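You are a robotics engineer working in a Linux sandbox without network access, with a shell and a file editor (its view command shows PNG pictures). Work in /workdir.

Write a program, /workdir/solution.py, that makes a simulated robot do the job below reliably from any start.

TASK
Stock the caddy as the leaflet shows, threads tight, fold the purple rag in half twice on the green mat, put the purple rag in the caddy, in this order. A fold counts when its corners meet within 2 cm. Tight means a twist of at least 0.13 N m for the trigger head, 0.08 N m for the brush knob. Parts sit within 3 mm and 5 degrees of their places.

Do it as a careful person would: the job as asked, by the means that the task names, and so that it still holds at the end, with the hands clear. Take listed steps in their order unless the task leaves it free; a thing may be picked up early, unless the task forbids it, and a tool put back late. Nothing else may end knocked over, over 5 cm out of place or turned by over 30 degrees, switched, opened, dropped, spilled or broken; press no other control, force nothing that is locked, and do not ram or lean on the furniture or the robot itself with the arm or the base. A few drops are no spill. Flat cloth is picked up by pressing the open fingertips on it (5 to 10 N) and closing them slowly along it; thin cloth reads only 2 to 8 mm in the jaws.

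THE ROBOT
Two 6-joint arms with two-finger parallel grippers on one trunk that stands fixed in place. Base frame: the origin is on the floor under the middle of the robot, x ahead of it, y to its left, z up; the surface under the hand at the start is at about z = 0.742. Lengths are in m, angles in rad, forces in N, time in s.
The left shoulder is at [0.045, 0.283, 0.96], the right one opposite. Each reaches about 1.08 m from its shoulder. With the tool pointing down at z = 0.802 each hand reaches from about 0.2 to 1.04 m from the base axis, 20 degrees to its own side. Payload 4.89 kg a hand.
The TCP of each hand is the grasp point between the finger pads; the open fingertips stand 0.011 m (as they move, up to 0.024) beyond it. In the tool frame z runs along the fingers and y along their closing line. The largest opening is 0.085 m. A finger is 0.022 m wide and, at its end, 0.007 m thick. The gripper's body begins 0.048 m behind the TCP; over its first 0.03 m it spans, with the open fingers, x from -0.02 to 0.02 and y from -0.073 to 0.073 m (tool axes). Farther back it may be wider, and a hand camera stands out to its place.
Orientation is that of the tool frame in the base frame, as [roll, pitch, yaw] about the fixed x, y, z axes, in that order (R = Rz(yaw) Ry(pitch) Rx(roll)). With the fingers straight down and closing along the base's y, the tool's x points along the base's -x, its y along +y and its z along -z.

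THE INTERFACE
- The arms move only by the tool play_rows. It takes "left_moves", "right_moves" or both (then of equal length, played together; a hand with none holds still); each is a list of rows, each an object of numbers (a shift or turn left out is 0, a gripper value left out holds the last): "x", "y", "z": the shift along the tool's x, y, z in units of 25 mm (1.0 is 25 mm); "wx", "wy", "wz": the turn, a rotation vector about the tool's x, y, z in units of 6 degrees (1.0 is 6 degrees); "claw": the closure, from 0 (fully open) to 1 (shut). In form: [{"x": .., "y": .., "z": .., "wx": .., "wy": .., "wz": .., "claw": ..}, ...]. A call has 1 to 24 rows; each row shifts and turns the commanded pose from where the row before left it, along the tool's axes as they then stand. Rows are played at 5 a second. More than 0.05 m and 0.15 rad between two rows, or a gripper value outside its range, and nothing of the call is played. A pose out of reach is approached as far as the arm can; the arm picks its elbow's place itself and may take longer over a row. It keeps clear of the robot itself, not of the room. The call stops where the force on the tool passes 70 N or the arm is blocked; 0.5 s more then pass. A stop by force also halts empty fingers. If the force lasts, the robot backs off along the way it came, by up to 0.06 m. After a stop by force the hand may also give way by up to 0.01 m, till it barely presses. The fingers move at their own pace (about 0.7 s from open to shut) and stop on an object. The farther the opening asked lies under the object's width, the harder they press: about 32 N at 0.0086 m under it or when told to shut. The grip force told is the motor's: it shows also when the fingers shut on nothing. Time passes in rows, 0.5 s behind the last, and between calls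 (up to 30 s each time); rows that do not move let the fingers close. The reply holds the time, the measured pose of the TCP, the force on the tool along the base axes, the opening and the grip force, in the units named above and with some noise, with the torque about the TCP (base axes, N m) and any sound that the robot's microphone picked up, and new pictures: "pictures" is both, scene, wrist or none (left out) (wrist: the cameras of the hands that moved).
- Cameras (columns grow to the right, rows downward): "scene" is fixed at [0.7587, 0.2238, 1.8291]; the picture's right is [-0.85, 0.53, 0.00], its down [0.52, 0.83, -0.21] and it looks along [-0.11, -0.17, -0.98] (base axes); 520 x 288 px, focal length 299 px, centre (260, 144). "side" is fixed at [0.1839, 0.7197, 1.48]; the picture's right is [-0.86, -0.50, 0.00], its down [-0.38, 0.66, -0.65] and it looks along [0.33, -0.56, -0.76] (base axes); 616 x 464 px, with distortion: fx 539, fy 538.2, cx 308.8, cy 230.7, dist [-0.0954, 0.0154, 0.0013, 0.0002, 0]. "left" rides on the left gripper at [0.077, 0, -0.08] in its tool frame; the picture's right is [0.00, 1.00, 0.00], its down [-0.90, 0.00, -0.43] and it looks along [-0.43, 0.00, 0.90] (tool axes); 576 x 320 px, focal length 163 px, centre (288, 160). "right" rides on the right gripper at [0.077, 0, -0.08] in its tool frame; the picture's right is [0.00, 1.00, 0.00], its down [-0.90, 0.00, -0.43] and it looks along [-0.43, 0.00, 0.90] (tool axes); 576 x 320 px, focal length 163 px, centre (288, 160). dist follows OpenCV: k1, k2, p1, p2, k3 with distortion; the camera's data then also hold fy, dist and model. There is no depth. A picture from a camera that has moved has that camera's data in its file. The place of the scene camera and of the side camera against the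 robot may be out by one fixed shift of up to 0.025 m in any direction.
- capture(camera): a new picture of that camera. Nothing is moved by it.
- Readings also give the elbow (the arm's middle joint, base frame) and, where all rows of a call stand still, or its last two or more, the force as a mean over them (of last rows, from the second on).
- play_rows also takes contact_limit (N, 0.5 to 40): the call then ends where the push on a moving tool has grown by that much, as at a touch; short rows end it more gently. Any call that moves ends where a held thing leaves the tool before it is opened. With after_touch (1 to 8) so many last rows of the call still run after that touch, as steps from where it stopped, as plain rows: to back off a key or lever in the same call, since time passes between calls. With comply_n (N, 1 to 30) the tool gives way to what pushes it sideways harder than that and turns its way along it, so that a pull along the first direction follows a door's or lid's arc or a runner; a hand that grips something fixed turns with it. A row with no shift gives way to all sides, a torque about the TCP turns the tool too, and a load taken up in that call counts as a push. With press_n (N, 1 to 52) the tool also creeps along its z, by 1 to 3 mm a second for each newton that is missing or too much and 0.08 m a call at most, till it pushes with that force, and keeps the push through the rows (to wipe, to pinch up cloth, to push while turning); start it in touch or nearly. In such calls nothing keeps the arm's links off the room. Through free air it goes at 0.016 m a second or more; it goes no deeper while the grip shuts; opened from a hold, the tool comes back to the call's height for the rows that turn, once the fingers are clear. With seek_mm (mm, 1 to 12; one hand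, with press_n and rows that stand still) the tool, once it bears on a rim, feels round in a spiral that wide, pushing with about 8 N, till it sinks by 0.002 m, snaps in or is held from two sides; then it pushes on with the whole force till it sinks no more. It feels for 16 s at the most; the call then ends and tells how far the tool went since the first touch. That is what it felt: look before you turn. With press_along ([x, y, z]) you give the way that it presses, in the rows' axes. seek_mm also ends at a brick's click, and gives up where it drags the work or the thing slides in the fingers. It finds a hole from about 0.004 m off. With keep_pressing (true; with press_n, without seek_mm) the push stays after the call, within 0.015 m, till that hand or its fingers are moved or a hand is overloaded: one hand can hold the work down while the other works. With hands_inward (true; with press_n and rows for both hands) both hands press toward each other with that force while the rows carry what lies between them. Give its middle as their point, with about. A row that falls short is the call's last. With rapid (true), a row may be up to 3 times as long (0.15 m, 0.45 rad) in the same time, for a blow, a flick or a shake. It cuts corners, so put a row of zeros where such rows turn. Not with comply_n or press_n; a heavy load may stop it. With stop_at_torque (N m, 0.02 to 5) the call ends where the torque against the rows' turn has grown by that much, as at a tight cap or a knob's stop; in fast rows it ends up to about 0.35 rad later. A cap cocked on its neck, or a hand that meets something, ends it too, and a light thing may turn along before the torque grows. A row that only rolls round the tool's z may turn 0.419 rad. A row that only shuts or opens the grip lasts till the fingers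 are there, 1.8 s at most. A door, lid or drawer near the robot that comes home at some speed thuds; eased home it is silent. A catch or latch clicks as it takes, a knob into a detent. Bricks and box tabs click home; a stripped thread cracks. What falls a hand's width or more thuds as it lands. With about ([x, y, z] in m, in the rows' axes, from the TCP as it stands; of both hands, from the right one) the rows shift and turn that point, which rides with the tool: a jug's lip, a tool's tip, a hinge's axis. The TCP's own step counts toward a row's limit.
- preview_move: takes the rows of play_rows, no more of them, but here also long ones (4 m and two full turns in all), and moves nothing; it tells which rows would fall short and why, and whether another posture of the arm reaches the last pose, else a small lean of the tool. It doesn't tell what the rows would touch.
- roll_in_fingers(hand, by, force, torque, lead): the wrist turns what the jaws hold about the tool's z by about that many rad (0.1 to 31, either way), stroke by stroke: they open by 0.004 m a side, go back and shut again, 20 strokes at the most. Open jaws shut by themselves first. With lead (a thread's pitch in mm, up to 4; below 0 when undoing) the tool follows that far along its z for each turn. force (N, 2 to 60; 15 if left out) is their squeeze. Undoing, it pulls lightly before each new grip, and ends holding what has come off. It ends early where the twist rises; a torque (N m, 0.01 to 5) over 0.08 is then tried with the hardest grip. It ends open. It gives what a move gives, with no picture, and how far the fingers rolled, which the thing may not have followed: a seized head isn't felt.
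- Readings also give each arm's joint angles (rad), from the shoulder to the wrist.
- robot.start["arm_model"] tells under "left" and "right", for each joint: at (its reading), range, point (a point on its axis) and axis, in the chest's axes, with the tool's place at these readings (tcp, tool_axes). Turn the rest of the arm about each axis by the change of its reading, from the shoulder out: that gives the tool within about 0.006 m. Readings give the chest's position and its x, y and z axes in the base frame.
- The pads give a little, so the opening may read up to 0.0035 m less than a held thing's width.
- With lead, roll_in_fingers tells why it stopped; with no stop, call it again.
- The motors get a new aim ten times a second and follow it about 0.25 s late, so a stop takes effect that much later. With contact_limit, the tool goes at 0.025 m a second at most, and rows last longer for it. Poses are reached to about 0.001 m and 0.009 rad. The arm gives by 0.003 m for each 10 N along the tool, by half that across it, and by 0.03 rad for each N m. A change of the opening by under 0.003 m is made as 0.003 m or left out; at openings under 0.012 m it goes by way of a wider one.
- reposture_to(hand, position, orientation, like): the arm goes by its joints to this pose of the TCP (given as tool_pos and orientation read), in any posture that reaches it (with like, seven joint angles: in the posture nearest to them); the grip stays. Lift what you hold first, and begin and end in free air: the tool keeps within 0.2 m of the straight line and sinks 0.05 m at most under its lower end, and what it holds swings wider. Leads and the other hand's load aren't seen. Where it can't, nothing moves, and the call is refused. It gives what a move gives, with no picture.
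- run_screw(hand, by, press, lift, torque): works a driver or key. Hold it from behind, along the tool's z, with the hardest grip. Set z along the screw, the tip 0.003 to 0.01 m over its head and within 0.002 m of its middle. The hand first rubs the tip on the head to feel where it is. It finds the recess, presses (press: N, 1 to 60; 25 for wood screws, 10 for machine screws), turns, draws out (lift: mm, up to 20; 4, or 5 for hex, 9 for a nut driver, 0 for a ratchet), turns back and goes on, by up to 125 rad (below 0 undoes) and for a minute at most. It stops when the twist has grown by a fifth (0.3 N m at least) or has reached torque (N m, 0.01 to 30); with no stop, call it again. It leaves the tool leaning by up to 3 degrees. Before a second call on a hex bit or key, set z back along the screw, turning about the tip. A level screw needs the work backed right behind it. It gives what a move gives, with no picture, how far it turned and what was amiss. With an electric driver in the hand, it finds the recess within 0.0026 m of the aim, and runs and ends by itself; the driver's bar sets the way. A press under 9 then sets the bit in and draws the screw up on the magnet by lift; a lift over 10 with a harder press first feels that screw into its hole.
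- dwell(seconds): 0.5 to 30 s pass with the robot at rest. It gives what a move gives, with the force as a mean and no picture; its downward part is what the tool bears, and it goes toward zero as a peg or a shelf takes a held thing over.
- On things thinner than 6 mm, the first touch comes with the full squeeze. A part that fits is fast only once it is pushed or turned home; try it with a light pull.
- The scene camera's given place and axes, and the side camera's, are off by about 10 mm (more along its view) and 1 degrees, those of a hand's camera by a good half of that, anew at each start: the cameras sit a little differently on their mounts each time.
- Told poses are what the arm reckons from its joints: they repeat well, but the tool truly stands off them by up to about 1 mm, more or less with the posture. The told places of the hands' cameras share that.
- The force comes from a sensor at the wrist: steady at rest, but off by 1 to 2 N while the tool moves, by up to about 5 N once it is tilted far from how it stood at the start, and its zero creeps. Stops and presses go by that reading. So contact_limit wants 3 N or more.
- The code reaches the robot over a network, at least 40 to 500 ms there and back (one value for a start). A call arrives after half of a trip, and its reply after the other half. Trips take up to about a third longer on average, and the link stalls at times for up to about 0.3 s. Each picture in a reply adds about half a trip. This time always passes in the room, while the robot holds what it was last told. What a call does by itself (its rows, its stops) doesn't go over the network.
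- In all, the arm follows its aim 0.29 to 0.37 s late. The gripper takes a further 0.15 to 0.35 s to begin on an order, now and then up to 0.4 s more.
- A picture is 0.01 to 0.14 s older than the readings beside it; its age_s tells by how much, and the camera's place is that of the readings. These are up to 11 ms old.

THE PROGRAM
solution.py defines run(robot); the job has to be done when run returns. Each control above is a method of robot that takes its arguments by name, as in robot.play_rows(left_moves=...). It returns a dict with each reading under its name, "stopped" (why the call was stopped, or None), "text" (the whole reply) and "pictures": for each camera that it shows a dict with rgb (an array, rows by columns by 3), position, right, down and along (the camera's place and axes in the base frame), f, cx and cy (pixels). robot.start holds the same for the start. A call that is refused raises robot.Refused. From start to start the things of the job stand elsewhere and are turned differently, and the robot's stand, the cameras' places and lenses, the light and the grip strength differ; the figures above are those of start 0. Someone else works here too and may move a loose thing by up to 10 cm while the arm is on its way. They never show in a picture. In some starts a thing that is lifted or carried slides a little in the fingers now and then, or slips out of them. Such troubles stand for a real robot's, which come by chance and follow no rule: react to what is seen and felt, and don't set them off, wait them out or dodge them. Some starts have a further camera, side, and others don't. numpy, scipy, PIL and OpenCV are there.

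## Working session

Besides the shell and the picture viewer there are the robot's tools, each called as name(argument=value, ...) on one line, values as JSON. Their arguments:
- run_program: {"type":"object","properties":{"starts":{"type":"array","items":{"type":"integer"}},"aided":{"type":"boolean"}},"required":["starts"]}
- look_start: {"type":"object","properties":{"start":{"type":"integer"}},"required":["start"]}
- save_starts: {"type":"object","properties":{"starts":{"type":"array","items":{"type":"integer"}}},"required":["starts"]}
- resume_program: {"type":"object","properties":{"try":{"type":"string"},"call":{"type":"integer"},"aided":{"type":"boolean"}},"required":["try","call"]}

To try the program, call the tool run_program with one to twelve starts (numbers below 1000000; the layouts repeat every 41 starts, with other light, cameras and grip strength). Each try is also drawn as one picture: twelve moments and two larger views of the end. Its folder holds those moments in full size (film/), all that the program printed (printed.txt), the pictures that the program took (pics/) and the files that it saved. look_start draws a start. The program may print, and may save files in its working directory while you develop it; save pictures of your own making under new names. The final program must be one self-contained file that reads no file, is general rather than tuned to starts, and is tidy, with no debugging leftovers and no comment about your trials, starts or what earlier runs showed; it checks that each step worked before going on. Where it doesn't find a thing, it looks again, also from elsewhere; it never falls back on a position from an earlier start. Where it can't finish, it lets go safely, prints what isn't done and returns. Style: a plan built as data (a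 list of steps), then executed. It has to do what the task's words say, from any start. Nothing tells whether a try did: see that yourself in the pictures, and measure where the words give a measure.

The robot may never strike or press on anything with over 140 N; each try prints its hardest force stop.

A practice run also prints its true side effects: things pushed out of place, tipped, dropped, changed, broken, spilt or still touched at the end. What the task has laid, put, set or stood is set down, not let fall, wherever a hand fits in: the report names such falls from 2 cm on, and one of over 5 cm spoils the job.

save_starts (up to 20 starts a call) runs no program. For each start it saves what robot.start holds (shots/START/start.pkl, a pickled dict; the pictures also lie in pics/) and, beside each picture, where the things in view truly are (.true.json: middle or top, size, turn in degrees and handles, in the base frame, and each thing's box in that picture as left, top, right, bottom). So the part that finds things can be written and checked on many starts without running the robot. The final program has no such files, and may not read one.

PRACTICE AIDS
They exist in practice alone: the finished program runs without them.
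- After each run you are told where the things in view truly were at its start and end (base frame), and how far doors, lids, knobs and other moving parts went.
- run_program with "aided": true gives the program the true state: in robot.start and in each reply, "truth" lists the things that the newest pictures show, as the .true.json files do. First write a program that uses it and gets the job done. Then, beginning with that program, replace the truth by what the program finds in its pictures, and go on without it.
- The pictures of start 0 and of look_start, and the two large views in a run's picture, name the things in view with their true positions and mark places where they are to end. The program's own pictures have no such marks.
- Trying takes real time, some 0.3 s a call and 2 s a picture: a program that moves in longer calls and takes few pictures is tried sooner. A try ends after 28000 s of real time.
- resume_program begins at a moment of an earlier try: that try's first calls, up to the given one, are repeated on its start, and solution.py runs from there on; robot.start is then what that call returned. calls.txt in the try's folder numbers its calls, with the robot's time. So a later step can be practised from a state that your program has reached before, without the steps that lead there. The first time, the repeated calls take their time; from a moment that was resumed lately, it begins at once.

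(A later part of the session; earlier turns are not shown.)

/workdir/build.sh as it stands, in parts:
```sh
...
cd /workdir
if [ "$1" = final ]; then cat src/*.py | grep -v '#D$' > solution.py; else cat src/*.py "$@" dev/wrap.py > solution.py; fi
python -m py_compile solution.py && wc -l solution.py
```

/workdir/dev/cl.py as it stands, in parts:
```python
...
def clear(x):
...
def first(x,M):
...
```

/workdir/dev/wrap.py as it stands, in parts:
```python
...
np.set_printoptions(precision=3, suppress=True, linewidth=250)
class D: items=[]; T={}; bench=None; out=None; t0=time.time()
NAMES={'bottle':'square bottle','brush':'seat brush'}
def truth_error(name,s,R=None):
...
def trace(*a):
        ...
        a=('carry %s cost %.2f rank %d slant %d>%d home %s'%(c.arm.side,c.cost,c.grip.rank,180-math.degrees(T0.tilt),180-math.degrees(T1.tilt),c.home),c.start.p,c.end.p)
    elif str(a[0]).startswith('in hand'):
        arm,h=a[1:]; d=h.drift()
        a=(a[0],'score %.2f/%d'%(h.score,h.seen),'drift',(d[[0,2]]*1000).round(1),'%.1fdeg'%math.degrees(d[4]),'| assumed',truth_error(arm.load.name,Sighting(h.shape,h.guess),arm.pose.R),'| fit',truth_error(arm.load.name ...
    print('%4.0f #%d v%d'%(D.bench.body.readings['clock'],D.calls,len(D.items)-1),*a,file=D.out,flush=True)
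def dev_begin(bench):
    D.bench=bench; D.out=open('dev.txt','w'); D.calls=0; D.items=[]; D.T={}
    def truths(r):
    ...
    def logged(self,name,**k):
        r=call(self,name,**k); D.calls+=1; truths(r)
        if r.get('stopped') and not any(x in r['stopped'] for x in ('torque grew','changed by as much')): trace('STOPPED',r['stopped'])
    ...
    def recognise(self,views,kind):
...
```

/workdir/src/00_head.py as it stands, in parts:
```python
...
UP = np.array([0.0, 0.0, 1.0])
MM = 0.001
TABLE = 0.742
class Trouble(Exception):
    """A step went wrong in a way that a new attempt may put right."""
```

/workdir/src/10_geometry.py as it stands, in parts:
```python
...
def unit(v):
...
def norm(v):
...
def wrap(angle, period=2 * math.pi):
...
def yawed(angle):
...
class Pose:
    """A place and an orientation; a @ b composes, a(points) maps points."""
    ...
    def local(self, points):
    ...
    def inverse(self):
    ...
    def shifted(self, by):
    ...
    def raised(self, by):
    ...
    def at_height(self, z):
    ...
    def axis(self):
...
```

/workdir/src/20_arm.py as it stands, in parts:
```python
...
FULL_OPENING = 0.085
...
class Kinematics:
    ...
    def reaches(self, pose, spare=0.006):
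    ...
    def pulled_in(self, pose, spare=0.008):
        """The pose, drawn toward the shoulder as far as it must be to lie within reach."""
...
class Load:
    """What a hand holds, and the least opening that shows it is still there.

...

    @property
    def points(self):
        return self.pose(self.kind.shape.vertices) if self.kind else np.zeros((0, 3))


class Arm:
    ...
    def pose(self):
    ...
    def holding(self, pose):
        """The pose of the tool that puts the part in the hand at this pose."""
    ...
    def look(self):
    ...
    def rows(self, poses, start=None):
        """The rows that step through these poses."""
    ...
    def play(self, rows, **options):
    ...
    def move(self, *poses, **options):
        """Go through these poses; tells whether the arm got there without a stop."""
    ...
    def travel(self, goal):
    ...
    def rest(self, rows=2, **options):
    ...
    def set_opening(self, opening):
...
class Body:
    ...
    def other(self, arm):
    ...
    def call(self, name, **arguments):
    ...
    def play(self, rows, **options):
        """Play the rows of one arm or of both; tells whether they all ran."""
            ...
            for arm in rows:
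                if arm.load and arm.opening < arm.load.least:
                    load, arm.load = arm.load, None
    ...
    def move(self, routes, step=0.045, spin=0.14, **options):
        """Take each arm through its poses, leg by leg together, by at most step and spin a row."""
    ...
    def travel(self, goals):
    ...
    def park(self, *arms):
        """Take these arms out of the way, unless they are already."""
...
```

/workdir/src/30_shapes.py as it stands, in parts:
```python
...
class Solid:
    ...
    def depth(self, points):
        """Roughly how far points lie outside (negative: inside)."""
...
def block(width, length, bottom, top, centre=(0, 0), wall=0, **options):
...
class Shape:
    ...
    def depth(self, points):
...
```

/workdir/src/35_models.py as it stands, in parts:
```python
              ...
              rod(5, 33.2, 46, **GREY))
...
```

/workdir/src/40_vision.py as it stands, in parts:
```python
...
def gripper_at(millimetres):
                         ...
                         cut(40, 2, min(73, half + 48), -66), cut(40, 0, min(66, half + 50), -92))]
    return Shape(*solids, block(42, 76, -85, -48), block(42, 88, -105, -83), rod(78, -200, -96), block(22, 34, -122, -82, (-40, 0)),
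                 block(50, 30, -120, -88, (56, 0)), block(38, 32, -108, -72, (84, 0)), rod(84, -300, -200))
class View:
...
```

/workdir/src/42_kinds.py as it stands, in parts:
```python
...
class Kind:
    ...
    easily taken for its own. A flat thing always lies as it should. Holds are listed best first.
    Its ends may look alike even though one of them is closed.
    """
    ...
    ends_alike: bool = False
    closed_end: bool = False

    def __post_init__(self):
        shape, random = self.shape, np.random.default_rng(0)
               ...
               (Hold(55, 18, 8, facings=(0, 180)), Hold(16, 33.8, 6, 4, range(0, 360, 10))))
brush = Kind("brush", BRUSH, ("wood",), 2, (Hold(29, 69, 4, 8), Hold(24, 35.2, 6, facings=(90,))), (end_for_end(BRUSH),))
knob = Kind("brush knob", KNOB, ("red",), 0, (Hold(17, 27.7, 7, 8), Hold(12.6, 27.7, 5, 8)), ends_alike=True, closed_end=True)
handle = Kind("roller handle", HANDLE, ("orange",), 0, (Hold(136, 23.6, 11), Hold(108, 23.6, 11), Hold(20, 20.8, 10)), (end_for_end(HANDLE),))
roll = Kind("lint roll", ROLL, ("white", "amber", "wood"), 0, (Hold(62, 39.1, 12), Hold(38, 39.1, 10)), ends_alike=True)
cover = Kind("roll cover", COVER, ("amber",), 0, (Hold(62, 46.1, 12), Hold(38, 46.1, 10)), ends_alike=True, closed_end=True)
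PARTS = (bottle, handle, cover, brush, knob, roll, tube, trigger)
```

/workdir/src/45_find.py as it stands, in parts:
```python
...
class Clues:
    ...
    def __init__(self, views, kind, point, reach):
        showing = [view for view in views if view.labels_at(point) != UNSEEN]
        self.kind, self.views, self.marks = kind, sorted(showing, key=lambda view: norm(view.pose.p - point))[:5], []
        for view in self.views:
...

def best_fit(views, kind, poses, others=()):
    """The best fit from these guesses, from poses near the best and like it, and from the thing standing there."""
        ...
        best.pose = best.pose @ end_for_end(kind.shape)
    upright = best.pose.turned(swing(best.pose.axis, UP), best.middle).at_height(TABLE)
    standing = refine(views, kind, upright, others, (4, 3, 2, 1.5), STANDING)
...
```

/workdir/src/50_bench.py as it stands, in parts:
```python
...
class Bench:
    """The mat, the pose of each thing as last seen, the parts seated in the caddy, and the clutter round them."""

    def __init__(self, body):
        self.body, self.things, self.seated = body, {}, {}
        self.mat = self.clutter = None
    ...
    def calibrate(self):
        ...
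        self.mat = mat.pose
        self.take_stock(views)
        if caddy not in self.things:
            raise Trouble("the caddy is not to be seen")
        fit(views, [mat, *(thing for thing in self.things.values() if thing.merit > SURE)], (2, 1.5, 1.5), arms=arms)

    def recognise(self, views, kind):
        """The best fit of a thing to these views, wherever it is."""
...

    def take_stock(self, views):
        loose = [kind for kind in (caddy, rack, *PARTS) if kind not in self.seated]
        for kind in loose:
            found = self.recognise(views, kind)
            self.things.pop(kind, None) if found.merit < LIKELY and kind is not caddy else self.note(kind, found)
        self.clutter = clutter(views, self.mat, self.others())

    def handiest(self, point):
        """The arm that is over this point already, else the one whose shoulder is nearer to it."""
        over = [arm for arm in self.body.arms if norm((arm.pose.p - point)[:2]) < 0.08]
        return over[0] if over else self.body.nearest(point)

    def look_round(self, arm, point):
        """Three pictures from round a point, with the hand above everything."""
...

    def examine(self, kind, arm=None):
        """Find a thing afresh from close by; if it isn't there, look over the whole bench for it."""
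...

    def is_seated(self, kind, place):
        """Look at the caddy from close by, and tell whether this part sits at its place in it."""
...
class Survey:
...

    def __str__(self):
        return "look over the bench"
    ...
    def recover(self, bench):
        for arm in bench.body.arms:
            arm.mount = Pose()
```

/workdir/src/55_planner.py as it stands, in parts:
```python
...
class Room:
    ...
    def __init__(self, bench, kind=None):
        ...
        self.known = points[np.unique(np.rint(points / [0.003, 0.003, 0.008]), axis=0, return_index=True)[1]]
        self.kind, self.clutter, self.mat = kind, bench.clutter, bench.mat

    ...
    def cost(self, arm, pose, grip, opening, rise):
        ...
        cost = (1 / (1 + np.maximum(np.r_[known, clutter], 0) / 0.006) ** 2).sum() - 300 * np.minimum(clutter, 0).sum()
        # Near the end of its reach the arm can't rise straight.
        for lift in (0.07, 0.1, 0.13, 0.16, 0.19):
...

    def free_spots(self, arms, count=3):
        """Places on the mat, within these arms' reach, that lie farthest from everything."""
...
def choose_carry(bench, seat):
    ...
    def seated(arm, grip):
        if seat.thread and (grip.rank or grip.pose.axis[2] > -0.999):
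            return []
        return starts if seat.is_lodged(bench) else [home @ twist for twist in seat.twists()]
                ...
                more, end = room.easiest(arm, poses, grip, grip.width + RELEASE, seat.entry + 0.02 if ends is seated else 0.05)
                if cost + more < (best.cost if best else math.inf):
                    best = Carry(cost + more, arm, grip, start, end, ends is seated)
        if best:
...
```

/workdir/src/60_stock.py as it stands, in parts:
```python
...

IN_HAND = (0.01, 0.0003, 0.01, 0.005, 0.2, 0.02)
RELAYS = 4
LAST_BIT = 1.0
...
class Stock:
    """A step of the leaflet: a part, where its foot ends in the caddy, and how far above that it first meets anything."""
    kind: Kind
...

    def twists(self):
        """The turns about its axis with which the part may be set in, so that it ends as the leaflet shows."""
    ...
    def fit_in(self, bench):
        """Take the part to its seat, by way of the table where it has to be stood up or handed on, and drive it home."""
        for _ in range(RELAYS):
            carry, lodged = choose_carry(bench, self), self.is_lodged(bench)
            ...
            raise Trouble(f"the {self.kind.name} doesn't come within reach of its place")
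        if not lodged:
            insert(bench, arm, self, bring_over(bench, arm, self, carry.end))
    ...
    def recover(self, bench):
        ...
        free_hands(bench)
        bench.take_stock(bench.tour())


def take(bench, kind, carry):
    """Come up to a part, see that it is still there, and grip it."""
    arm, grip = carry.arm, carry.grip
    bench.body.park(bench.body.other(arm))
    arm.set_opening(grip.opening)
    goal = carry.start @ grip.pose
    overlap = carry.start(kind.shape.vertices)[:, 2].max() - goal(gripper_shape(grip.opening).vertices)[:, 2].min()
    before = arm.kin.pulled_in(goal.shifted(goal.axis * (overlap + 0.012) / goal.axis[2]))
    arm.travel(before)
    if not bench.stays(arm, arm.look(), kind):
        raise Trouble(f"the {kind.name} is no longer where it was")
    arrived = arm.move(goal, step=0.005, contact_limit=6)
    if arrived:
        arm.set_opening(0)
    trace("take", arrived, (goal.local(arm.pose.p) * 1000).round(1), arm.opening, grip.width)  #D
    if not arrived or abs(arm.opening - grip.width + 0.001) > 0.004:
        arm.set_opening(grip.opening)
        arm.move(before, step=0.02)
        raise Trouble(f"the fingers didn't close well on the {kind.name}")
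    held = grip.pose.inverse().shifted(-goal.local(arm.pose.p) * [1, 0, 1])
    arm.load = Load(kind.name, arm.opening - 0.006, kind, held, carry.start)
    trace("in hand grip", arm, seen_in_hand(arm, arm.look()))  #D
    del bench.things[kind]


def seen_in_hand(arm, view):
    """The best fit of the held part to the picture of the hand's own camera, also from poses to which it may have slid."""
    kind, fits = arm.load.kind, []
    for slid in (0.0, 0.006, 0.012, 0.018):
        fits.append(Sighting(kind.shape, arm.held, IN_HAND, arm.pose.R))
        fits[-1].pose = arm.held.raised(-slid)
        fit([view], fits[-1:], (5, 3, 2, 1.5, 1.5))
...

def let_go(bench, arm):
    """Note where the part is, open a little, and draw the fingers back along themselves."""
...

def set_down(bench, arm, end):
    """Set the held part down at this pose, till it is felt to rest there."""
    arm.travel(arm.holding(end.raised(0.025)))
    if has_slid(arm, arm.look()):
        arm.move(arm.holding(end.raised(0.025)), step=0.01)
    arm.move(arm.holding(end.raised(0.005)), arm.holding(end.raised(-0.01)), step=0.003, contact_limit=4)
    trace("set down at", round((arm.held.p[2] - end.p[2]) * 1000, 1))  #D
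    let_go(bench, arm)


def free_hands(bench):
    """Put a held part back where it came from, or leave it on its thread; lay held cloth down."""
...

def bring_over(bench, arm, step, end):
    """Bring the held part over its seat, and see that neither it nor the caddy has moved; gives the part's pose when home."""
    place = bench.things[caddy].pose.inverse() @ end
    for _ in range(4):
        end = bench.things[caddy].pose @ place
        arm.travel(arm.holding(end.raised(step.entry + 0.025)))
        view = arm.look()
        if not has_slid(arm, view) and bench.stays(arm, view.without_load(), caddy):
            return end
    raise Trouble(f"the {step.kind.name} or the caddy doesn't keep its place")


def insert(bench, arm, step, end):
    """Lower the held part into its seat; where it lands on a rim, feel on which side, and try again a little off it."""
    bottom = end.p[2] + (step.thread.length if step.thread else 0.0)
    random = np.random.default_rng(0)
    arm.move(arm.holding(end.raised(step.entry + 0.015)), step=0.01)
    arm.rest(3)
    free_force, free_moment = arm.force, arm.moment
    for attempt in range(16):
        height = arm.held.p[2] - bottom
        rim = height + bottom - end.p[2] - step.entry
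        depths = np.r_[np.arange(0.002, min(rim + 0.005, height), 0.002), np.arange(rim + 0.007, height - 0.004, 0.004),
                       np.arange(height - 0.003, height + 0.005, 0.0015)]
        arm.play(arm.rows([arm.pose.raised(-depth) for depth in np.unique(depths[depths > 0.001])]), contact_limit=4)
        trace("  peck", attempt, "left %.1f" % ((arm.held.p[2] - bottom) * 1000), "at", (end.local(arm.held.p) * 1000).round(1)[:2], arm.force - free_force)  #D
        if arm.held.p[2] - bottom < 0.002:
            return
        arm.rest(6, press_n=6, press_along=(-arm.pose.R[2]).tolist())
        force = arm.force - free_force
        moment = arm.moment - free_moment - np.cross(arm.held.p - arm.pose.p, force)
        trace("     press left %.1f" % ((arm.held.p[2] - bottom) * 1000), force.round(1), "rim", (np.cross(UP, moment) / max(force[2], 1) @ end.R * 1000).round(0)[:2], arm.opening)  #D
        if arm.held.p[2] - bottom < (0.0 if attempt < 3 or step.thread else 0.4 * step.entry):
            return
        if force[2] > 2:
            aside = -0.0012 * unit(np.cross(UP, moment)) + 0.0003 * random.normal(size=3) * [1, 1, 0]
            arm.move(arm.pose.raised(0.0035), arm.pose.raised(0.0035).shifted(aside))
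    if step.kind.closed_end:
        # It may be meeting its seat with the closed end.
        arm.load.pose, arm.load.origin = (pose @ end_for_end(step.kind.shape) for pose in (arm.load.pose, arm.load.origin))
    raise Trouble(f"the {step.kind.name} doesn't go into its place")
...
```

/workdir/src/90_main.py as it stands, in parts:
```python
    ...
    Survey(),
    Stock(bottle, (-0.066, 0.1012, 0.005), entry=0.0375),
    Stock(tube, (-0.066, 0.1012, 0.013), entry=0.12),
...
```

View /workdir/view/a.png

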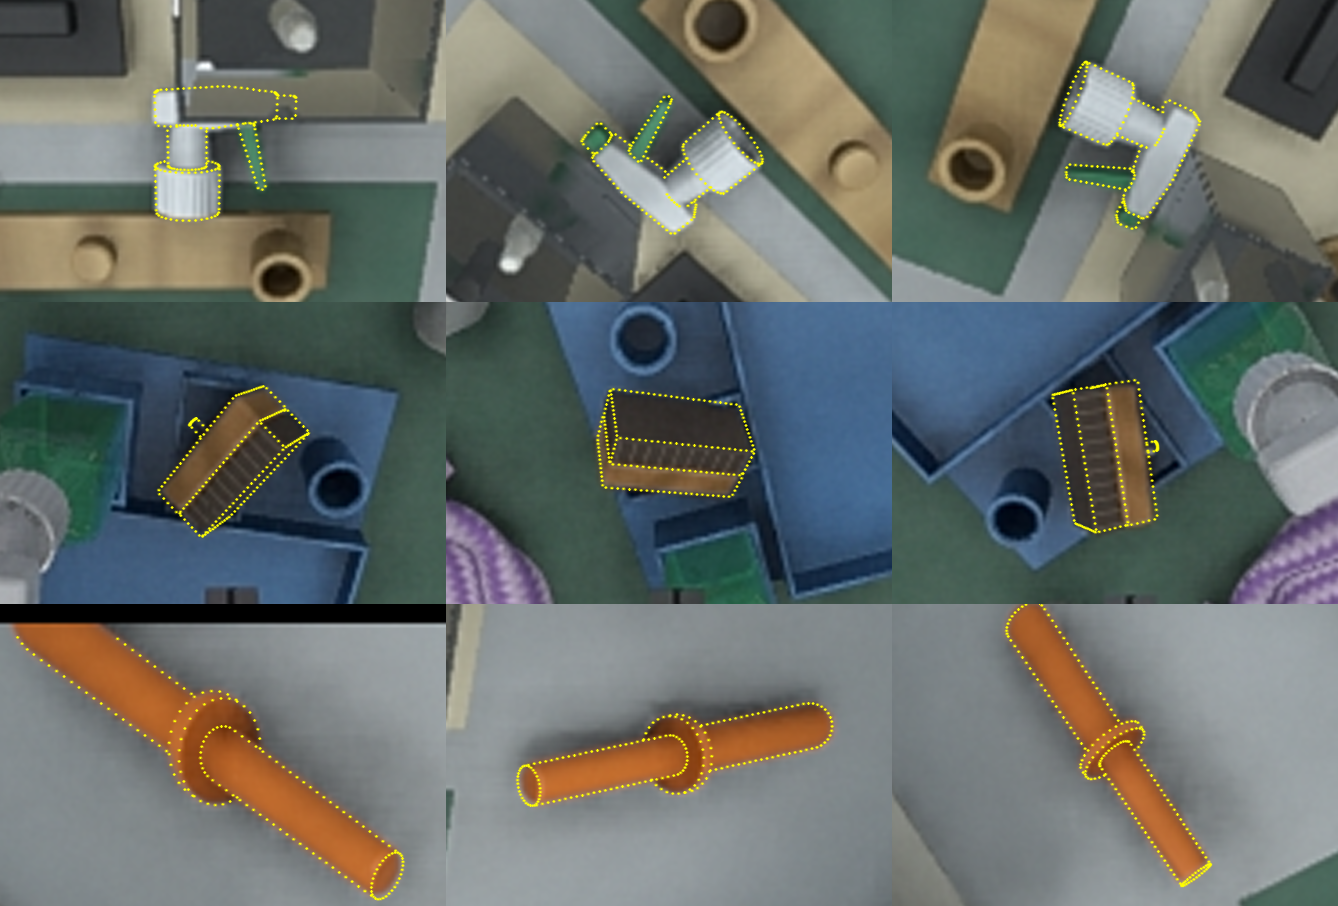

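```bash
cd /workdir; python - <<'E'
def sub(f,a,b,n=1):
    s=open(f).read(); assert s.count(a)>=1,(f,a); open(f,'w').write(s.replace(a,b) if n==0 else s.replace(a,b,n))
def between(f,a,b,new):
    s=open(f).read(); i=s.index(a); j=s.index(b,i) if b else len(s); open(f,'w').write(s[:i]+new+s[j:])
sub('src/40_vision.py','block(22, 34, -122, -82, (-40, 0))','block(32, 38, -124, -80, (-45, 0))')
f='src/20_arm.py'
sub(f,'''                if arm.load and arm.opening < arm.load.least:''','''                if arm.load and (arm.opening < arm.load.least or f"({arm.side} hand): the held thing left" in (stopped or "")):''')
f='src/42_kinds.py'
sub(f,'''    Its ends may look alike even though one of them is closed.''','''    Its ends may look alike even though one of them is closed. The jaws are told to close by squeeze under its width.''')
sub(f,'''    closed_end: bool = False
''','''    closed_end: bool = False
    squeeze: float = FULL_OPENING
''')
sub(f,'(Hold(29, 69, 4, 8), Hold(24, 35.2, 6, facings=(90,))), (end_for_end(BRUSH),))','(Hold(20, 69, 0, 8), Hold(17, 69, -8, 8), Hold(24, 35.2, 6, facings=(90,))),\n             (end_for_end(BRUSH),))')
sub(f,'Hold(38, 39.1, 10)), ends_alike=True)','Hold(38, 39.1, 10)), ends_alike=True, squeeze=0.005)')
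sub(f,'Hold(38, 46.1, 10)), ends_alike=True, closed_end=True)','Hold(38, 46.1, 10)), ends_alike=True, closed_end=True, squeeze=0.0045)')
f='src/45_find.py'
sub(f,'sorted(showing, key=','sorted(showing or views, key=')
sub(f,'''def best_fit(views''','''def floor_under(point, others):
    """The height of the mat under a point, or of a low board or floor that lies there."""
    column = point * [1, 1, 0] + UP * (TABLE + np.arange(0.0005, 0.01, 0.001))[:, None]
    return TABLE + MM * max([(other.shape.depth(other.pose.local(column)) < 0).sum() for other in others], default=0)


def best_fit(views''')
sub(f,'best.middle).at_height(TABLE)','best.middle).at_height(floor_under(best.middle, others))')
f='src/50_bench.py'
between(f,'    def take_stock','    def handiest','''    def take_stock(self, views):
        """Find all loose things that these views don't show where they were."""
        for kind in (caddy, rack, *PARTS):
            if kind not in self.seated:
                found = refine(views, kind, self.things[kind].pose, self.others(kind)) if kind in self.things else None
                if not found or found.merit < SURE:
                    found = self.recognise(views, kind)
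                if found.merit > LIKELY or kind is caddy:
                    self.note(kind, found)
                else:
                    self.things.pop(kind, None)

''')
sub(f,'''        self.take_stock(views)
        if caddy not in self.things:
            raise Trouble("the caddy is not to be seen")
        fit(views, [mat, *(thing for thing in self.things.values() if thing.merit > SURE)], (2, 1.5, 1.5), arms=arms)
''','''        self.take_stock(views)
        if self.things[caddy].merit < LIKELY:
            raise Trouble("the caddy is not to be seen")
        fit(views, [mat, *(thing for thing in self.things.values() if thing.merit > SURE)], (2, 1.5, 1.5), arms=arms)
        self.clutter = clutter(views, self.mat, self.others())
''')
between(f,'    def examine','    def is_seated','''    def examine(self, kind):
        """Find a thing afresh from close by; if it isn't there, look over the whole bench for it."""
        for attempt in range(4):
            if kind in self.things:
                point = self.things[kind].middle
                found = self.recognise(self.look_round(self.handiest(point), point), kind)
                if found.merit > SURE - 0.04 * attempt:
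                    self.note(kind, found)
                    if norm(found.middle - point) < 0.06:
                        return found
                    continue
            self.take_stock(self.tour(-0.025 * (attempt % 3)))
        raise Trouble(f"the {kind.name} is not to be found")

    def shows(self, view, kind):
        """Whether this one picture bears out the pose of a part."""
        known = self.things[kind].pose
        here = refine([view], kind, known, self.others(kind), (2, 1.5), IN_PLACE)
        return here.score > 0.48 and kind.gap(here.pose, known) < 0.005

    def caddy_moved(self, view):
        """Whether this picture shows the caddy elsewhere than it was; if so, that is noted."""
        known = self.things[caddy].pose
        here = refine([view], caddy, known, self.others(caddy), (2, 1.5))
        found = max(here, self.recognise([view], caddy), key=lambda sighting: sighting.score - 0.05 * (sighting is not here))
        moved = found.merit > LIKELY and caddy.gap(found.pose, known) > 0.004
        if moved:
            self.note(caddy, found)
        return moved

''')
sub(f,'self.things, self.seated = body, {}, {}','self.things, self.seated, self.misses = body, {}, {}, []')
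sub(f,'''    """The mat, the pose of each thing as last seen, the parts seated in the caddy, and the clutter round them."""''','''    """The mat, the pose of each thing as last seen, the parts seated in the caddy, the clutter round them, and grips that missed."""''')
sub(f,'''            arm.mount = Pose()
''','''            arm.mount = Pose()
        bench.things.clear()
''')
f='src/55_planner.py'
sub(f,'self.kind, self.clutter, self.mat = kind, bench.clutter, bench.mat','self.kind, self.clutter, self.mat, self.misses = kind, bench.clutter, bench.mat, bench.misses')
sub(f,'''        # Near the end of its reach''','''        cost += 2 * sum(norm(miss.p - tool.p) < 0.02 and miss.axis @ tool.axis > 0.98 for miss in self.misses)
        for back in (0.03, 0.06) if slant > 0.3 else ():
            known, clutter = self.gaps(tool.shifted(-back * tool.axis), opening)
            cost += 200 * np.maximum(0.004 - np.r_[known, clutter], 0).max()
        # Near the end of its reach''')
sub(f,'''    def free_spots(''','''    def clear_arc(self, arm, pose, grip, way):
        """How far the hand can turn the thing at this pose, clockwise (way 1) or back (way -1)."""
        for angle in np.arange(0.1, 6, 0.1):
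            tool = pose.turned(yawed(-way * angle), pose.p) @ grip.pose
            if not arm.kin.reaches(tool) or min(map(min, self.gaps(tool, grip.width + RELEASE + 0.002))) < 0.004:
                break
        return angle - 0.1

    def free_spots(''')
sub(f,'''        if seat.thread and (grip.rank or grip.pose.axis[2] > -0.999):
            return []''','''        if seat.thread and (grip.rank or grip.pose.axis[2] > (-0.999 if kind.symmetry else -0.85)):
            return []''')
sub(f,'''                if cost + more < (best.cost if best else math.inf):
''','''                if ends is seated and seat.thread and more < math.inf:
                    stroke = sum(room.clear_arc(arm, end, grip, way) for way in (1, -1))
                    more += 4 / stroke if stroke > (math.pi if kind.symmetry else 0.6) else math.inf
                if cost + more < (best.cost if best else math.inf):
''')
f='src/60_stock.py'
sub(f,'IN_HAND = (0.01, 0.0003, 0.01, 0.005, 0.2, 0.02)\n','')
between(f,'    """A step of the leaflet','    def __str__','''    """A step of the leaflet: a part, and where its foot ends in the caddy.

    Rims are the heights above that end at which it can land if it is off its line, the highest first.
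    A sleeve goes over its seat and not into it.
    """
    kind: Kind
    foot: tuple
    rims: tuple
    sleeve: bool = False
    thread: Thread = None

''')
sub(f,'''    def twists(self):''','''    @property
    def entry(self):
        return self.rims[0]

    def twists(self):''')
sub(f,'''        bench.take_stock(bench.tour())
''','''        bench.take_stock(bench.tour())
''')
between(f,'def take(bench','def let_go','''def take(bench, kind, carry):
    """Come up to a part, see that it is still there, and grip it."""
    arm, grip = carry.arm, carry.grip
    bench.body.park(bench.body.other(arm))
    arm.set_opening(grip.opening)
    goal, known = carry.start @ grip.pose, bench.things[kind].pose
    overlap = carry.start(kind.shape.vertices)[:, 2].max() - goal(gripper_shape(grip.opening).vertices)[:, 2].min()
    before = arm.kin.pulled_in(goal.shifted(goal.axis * (overlap + 0.012) / goal.axis[2]))
    arm.travel(before)
    if not bench.shows(arm.look(), kind):
        if kind.gap(bench.examine(kind).pose, known) > 0.005:
            return False
        bench.body.park(bench.body.other(arm))
        arm.travel(before)
    asked = max(0.0, grip.width - kind.squeeze)
    least = max(grip.width - 0.005, asked + 0.0012)
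    if arm.move(goal, step=0.005, contact_limit=6):
        arm.set_opening(asked)
    trace("take", (goal.local(arm.pose.p) * 1000).round(1), arm.opening, grip.width)  #D
    if not least < arm.opening < grip.width + 0.003:
        bench.misses.append(goal)
        arm.set_opening(grip.opening)
        arm.move(before, step=0.02)
        return False
    held = grip.pose.inverse().shifted(-goal.local(arm.pose.p) * [1, 0, 1])
    arm.load = Load(kind.name, least - 0.0005, kind, held, carry.start)
    del bench.things[kind]
    return True


''')
between(f,'        for _ in range(RELAYS):','        if not lodged:','''        for _ in range(PICKS):
            carry, lodged = choose_carry(bench, self), self.is_lodged(bench)
            trace("carry", carry)  #D
            arm = carry.arm
            if take(bench, self.kind, carry):
                if carry.home:
                    break
                set_down(bench, arm, carry.end)
            bench.examine(self.kind)
        else:
            raise Trouble(f"the {self.kind.name} doesn't come within reach of its place")
''')
sub(f,'RELAYS = 4','PICKS = 5')
between(f,'def set_down','def free_hands','''def set_down(bench, arm, end):
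    """Set the held part down at this pose, till it is felt to rest there."""
    arm.travel(arm.holding(end.raised(0.018)))
    arm.move(arm.holding(end.raised(-0.008)), step=0.003, contact_limit=4)
    trace("set down at", round((arm.held.p[2] - end.p[2]) * 1000, 1))  #D
    let_go(bench, arm)


''')
between(f,'def bring_over',None,'''def bring_over(bench, arm, step, end):
    """Bring the held part over its seat, and see that the caddy hasn't moved; gives the part's pose when home."""
    place = bench.things[caddy].pose.inverse() @ end
    for _ in range(3):
        end = bench.things[caddy].pose @ place
        if not arm.kin.reaches(arm.holding(end.raised(step.entry + 0.016))):
            break
        arm.travel(arm.holding(end.raised(step.entry + 0.016)))
        view = arm.look()
        trace("in hand", arm)  #D
        if not bench.caddy_moved(view.without_load()):
            return end
    raise Trouble("the caddy has been moved")


def insert(bench, arm, step, end):
    """Lower the held part into its seat; where it lands on a rim, feel on which side, and try again a little off that."""
    thread = step.thread.length if step.thread else 0.0
    bottom, enough = end.p[2] + thread, min(step.rims[-1] - thread - 0.0015, 0.006)
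    slow_at = np.array([thread, *step.rims]) + end.p[2]
    random, down = np.random.default_rng(len(bench.misses)), (-arm.pose.R[2]).tolist()
    arm.rest(3)
    free_force, free_moment = arm.force, arm.moment
    for _ in range(16):
        heights = [arm.held.p[2]]
        while heights[-1] > bottom - 0.004:
            heights.append(heights[-1] - (0.0018 if abs(slow_at - heights[-1]).min() < 0.006 else 0.0045))
        arm.play(arm.rows([arm.pose.raised(height - heights[0]) for height in heights[1:]]), contact_limit=4)
        trace("  peck left %.1f" % ((arm.held.p[2] - bottom) * 1000), "at", (end.local(arm.held.p) * 1000).round(1)[:2])  #D
        if arm.held.p[2] - bottom < enough:
            return
        arm.rest(8, press_n=6, press_along=down)
        force = arm.force - free_force
        moment = arm.moment - free_moment - np.cross(arm.held.p - arm.pose.p, force)
        trace("     press left %.1f" % ((arm.held.p[2] - bottom) * 1000), force.round(1), "rim", (np.cross(UP, moment) / max(force[2], 1) @ end.R * 1000).round(0)[:2], arm.opening)  #D
        if force[2] > 2:
            aside = (0.0011 if step.sleeve else -0.0011) * unit(np.cross(UP, moment)) + 0.0004 * random.normal(size=3) * [1, 1, 0]
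            arm.move(arm.pose.raised(0.004), arm.pose.raised(0.004).shifted(aside))
    bench.misses.append(arm.pose)
    if step.kind.closed_end and (bench.doubts[step.kind] or len(bench.misses) % 2):
        # It may be meeting its seat with the closed end.
        arm.load.pose, arm.load.origin = (pose @ end_for_end(step.kind.shape) for pose in (arm.load.pose, arm.load.origin))
    raise Trouble(f"the {step.kind.name} doesn't go into its place")


def screwing(arm, angles):
    """The rows that turn the held part clockwise about the vertical, through these angles from where it is."""
    return arm.rows([arm.pose.turned(yawed(-angle), arm.held.p) for angle in angles])


def holds_against(arm, twist):
    """Turn on by small steps, and tell whether the part comes to hold against this twist, or nearly so while the fingers slide."""
    most, row = 0.0, screwing(arm, [0.0125])
    for _ in range(14):
        arm.play(row)
        most = max(most, (arm.moment - np.cross(arm.held.p - arm.pose.p, arm.force))[2])
        if most >= twist:
            break
    trace("    firm", _, most)  #D
    return most >= 0.78 * twist


def tighten(bench, arm, step, grip, begun):
    """Screw the held part down, stroke by stroke and slowly toward the end, till the twist tells that it is tight."""
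    thread, room, begin, tool = step.thread, Room(bench, step.kind), arm.held, arm.pose
    home = (bench.things[caddy].pose @ step.place).p[2]
    whole, down = math.radians(thread.degrees), (-tool.R[2]).tolist()
    ahead, behind = (room.clear_arc(arm, (tool @ grip.pose.inverse()).at_height(home), grip, way) for way in (1, -1))
    stroke = math.pi if step.kind.symmetry else min(ahead + behind, 4.0)
    trace("arc", ahead, behind)  #D
    if not 0.4 < stroke <= ahead + behind:
        raise Trouble(f"there is no room to turn the {step.kind.name}")
    angle = total = 0.0
    for _ in range(int((whole + 2 * math.pi) / stroke) + 4):
        before, angles = arm.pose, [0.0]
        while angles[-1] < ahead - angle:
            angles.append(min(ahead - angle, angles[-1] + (0.04 if begun or total + angles[-1] > whole - LAST_BIT else 0.14)))
        ran = len(angles) < 2 or arm.play(screwing(arm, angles[1:]), press_n=4, press_along=down, stop_at_torque=0.6 * thread.twist)
        trace("  stroke", ran, "total %.0f" % math.degrees(total + (before.yaw - arm.pose.yaw + 0.5) % (2 * math.pi) - 0.5), "z %.1f" % ((arm.held.p[2] - TABLE) * 1000), arm.force, arm.moment, arm.opening)  #D
        if (not ran or total > whole) and holds_against(arm, thread.twist):
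            return
        gone = (before.yaw - arm.pose.yaw + 0.5) % (2 * math.pi) - 0.5
        angle, total = angle + gone, total + gone
        if ran:
            angle -= stroke
            sunk = min(begin.p[2] - home, thread.length * total / whole)
            take_anew(arm, [tool.turned(yawed(-angle - part * stroke), begin.p).raised(-sunk) for part in (0.75, 0.5, 0.25, 0)])
    raise Trouble(f"the {step.kind.name} doesn't get tight")


def take_anew(arm, way):
    """Open, go back this way for a new stroke, and grip again; the fingers pass over a part that isn't round."""
    load, part, arm.load = arm.load, arm.held, None
    lift = 0.03 if load.kind.symmetry else 0.0
    arm.set_opening(arm.opening + RELEASE + 0.002)
    arm.move(*(pose.raised(lift) for pose in (arm.pose, *way)))
    if lift and not arm.move(way[-1], step=0.005, contact_limit=8):
        raise Trouble(f"the fingers didn't get round the {load.name}")
    arm.set_opening(0)
    load.pose, arm.load = Pose(load.pose.p, arm.pose.R.T @ part.R), load
''')
sub(f,"if step.kind.closed_end and (bench.doubts[step.kind] or len(bench.misses) % 2):","if step.kind.closed_end:")
f='src/90_main.py'
between(f,'    Stock(bottle',']\nATT','''    Stock(bottle, (-0.066, 0.1012, 0.005), rims=(0.0375,)),
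    Stock(tube, (-0.066, 0.1012, 0.013), rims=(0.12,)),
    Stock(trigger, (-0.066, 0.1012, 0.12), rims=(0.021, 0.013), sleeve=True, thread=Thread(length=0.0065, degrees=735, twist=0.22)),
    Stock(brush, (0.0048, 0.1012, 0.005), rims=(0.013,)),
    Stock(knob, (0.0048, 0.1012, 0.0385), rims=(0.0125,), sleeve=True, thread=Thread(length=0.0075, degrees=2160, twist=0.15)),
    Stock(handle, (0.07, 0.1012, 0.005), rims=(0.043,)),
    Stock(roll, (0.07, 0.1012, 0.085), rims=(0.0705,), sleeve=True),
    Stock(cover, (0.07, 0.1012, 0.0865), rims=(0.075,), sleeve=True),
''')
f='dev/wrap.py'
between(f,"    elif str(a[0]).startswith('in hand'):","    print('%4.0f","""    elif a[0]=='in hand': arm=a[1]; a=(a[0],truth_error(arm.load.name,Sighting(arm.load.kind.shape,arm.held),arm.pose.R))
""")
sub(f,"        r=call(self,name,**k); D.calls+=1; truths(r)","        if time.time()-D.t0>CAP or D.calls>2500: raise RuntimeError('dev cap')\n        r=call(self,name,**k); D.calls+=1; truths(r)")
sub(f,"class D:","CAP=2700\nclass D:")
sub(f,"D.items=[]; D.T={}","D.items=[]; D.T={}; D.t0=time.time()")
E
cat > tools/t22.py <<'E'
exec(open('tools/rv.py').read().split("if __name__")[0])
def one(a):
    run,i=a.split(':'); d=pickle.load(open(f'runs/{run}/log.pkl','rb')); i=int(i)%len(d['items']); b,V=rlog(run,[i]); bench=Bench(b); v=V[i]; bench.mat=v.mat; bench.things=v.things; bench.clutter=b.clutter; out=[a]
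    for step in PLAN[1:9]:
        t0=time.time(); line=step.kind.name.split()[-1]
        if step.kind in bench.things and not step.is_lodged(bench):
          for i in range(4):
            try: c=choose_carry(bench,step)
            except Trouble as e: line+=' FAIL'; break
            T0,T1=c.start@c.grip.pose,c.end@c.grip.pose
            line+=' %s%.1f r%d %d>%d'%(c.arm.side[0].upper(),c.cost,c.grip.rank,round(180-math.degrees(T0.tilt)),round(180-math.degrees(T1.tilt)))
            if c.home and step.thread: r=Room(bench,step.kind); line+=' arc%.1f'%sum(r.clear_arc(c.arm,c.end,c.grip,w) for w in (1,-1))
            bench.things[step.kind]=Sighting(step.kind.shape,c.end)
            if c.home: break
          out.append(line+' (%.0fs)'%(time.time()-t0))
        bench.seated[step.kind]=step.place; bench.note(caddy,bench.things[caddy])
    return ' | '.join(out)
from multiprocessing import Pool
for l in Pool(2).map(one,sys.argv[1:],1): print(l)
E
export OMP_NUM_THREADS=1 OPENBLAS_NUM_THREADS=1; ./build.sh; time python tools/t22.py 025_start145:-1 025_start153:-1 025_start148:12 025_start139:12 025_start128:12 025_start163:12
```

```text
1798 solution.py
025_start145:-1 | head FAIL (5s) | brush R1.8 r0 0>0 L3.0 r1 15>15 (4s) | knob L4.0 r0 15>15 arc2.3 (7s) | handle L2.4 r1 8>15 L3.7 r0 45>45 (6s) | roll L2.6 r1 2>0 L3.7 r0 45>45 (3s) | cover L2.3 r0 15>15 (7s)
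025_start153:-1 | brush L3.0 r1 15>30 R3.5 r0 45>45 R2.9 r1 15>15 (6s) | knob L4.0 r0 15>15 arc2.3 (6s) | handle L1.6 r0 0>0 (5s) | roll R1.8 r0 0>0 (8s) | cover R2.0 r0 0>0 (8s)
025_start148:12 | bottle R1.9 r0 15>15 (1s) | tube L2.2 r0 1>0 (2s) | head L2.4 r1 11>0 L4.1 r1 31>60 L2.4 r0 0>0 arc5.7 (3s) | brush R3.0 r1 15>15 (0s) | knob R4.0 r0 15>15 arc2.3 (3s) | handle L5.3 r1 16>60 (1s) | roll L1.8 r0 0>0 (5s) | cover R2.1 r0 0>0 (5s)
025_start139:12 | bottle L1.7 r0 0>0 (1s) | tube L2.2 r0 1>0 (2s) | head L2.2 r0 23>15 L3.5 r0 45>45 L2.4 r0 0>0 arc5.7 (23s) | brush L3.1 r1 15>15 (1s) | knob R5.7 r0 30>30 arc1.5 (1s) | handle L2.5 r0 30>30 (2s) | roll R2.7 r0 30>30 (2s) | cover L2.3 r0 15>15 (4s)
025_start128:12 | bottle R1.9 r0 15>15 (0s) | tube L3.3 r0 30>30 (1s) | head L2.5 r0 2>0 arc5.7 (1s) | brush R3.1 r1 15>15 (0s) | knob R3.9 r0 15>15 arc2.4 (4s) | handle L1.9 r0 15>15 (2s) | roll R1.8 r0 0>0 (2s) | cover R2.1 r0 0>0 (4s)
025_start163:12 | bottle L1.8 r0 0>0 (1s) | tube L2.2 r0 1>0 (2s) | head L2.4 r0 7>0 arc5.7 (1s) | brush L3.0 r1 15>15 (1s) | knob L4.5 r0 30>30 arc2.7 (2s) | handle L2.0 r0 14>15 (3s) | roll L1.8 r0 0>0 (4s) | cover L2.3 r0 15>15 (4s)
real	1m25.388s
user	2m33.721s
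sys	0m0.744s
```

```bash
cd /workdir; ls; wc -l src/*.py dev/*.py tools/*; cat build.sh
```

```text
__pycache__
build.sh
dev
pics
runs
shots
solution.py
src
start0
tools
view
    27 src/00_head.py
    97 src/10_geometry.py
   258 src/20_arm.py
   113 src/30_shapes.py
    34 src/35_models.py
   266 src/40_vision.py
   114 src/42_kinds.py
   252 src/45_find.py
   154 src/50_bench.py
   150 src/55_planner.py
   237 src/60_stock.py
    41 src/90_main.py
    31 dev/aid.py
     1 dev/armmodel.py
    32 dev/base0.py
    19 dev/c1.py
    36 dev/c2.py
     8 dev/c3.py
     9 dev/c4.py
     9 dev/c5.py
   104 dev/cl.py
    19 dev/e1.py
    43 dev/e10.py
    24 dev/e2.py
    35 dev/e3.py
    34 dev/e4.py
    24 dev/e5.py
    35 dev/e6.py
    19 dev/e7.py
    33 dev/e8.py
    24 dev/e9.py
    55 dev/wrap.py
    39 tools/ba.py
    12 tools/crops.py
    18 tools/cv.py
    24 tools/dims.py
     6 tools/fell.py
    11 tools/geo.py
     3 tools/lg.sh
    35 tools/load.py
    20 tools/mont.py
    29 tools/rv.py
    13 tools/summ.py
    11 tools/t1.py
    31 tools/t10.py
    12 tools/t11.py
    12 tools/t12.py
     3 tools/t13.py
    15 tools/t14.py
    11 tools/t15.py
    28 tools/t16.py
    18 tools/t17.py
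    28 tools/t18.py
    13 tools/t19.py
     9 tools/t2.py
     9 tools/t20.py
     8 tools/t21.py
    19 tools/t22.py
    18 tools/t3.py
    31 tools/t4.py
    15 tools/t5.py
    22 tools/t6.py
    16 tools/table.py
  2876 total
#!/bin/bash
# build.sh final | build.sh [extra dev files]
cd /workdir
if [ "$1" = final ]; then cat src/*.py | grep -v '#D$' > solution.py; else cat src/*.py "$@" dev/wrap.py > solution.py; fi
python -m py_compile solution.py && wc -l solution.py
```

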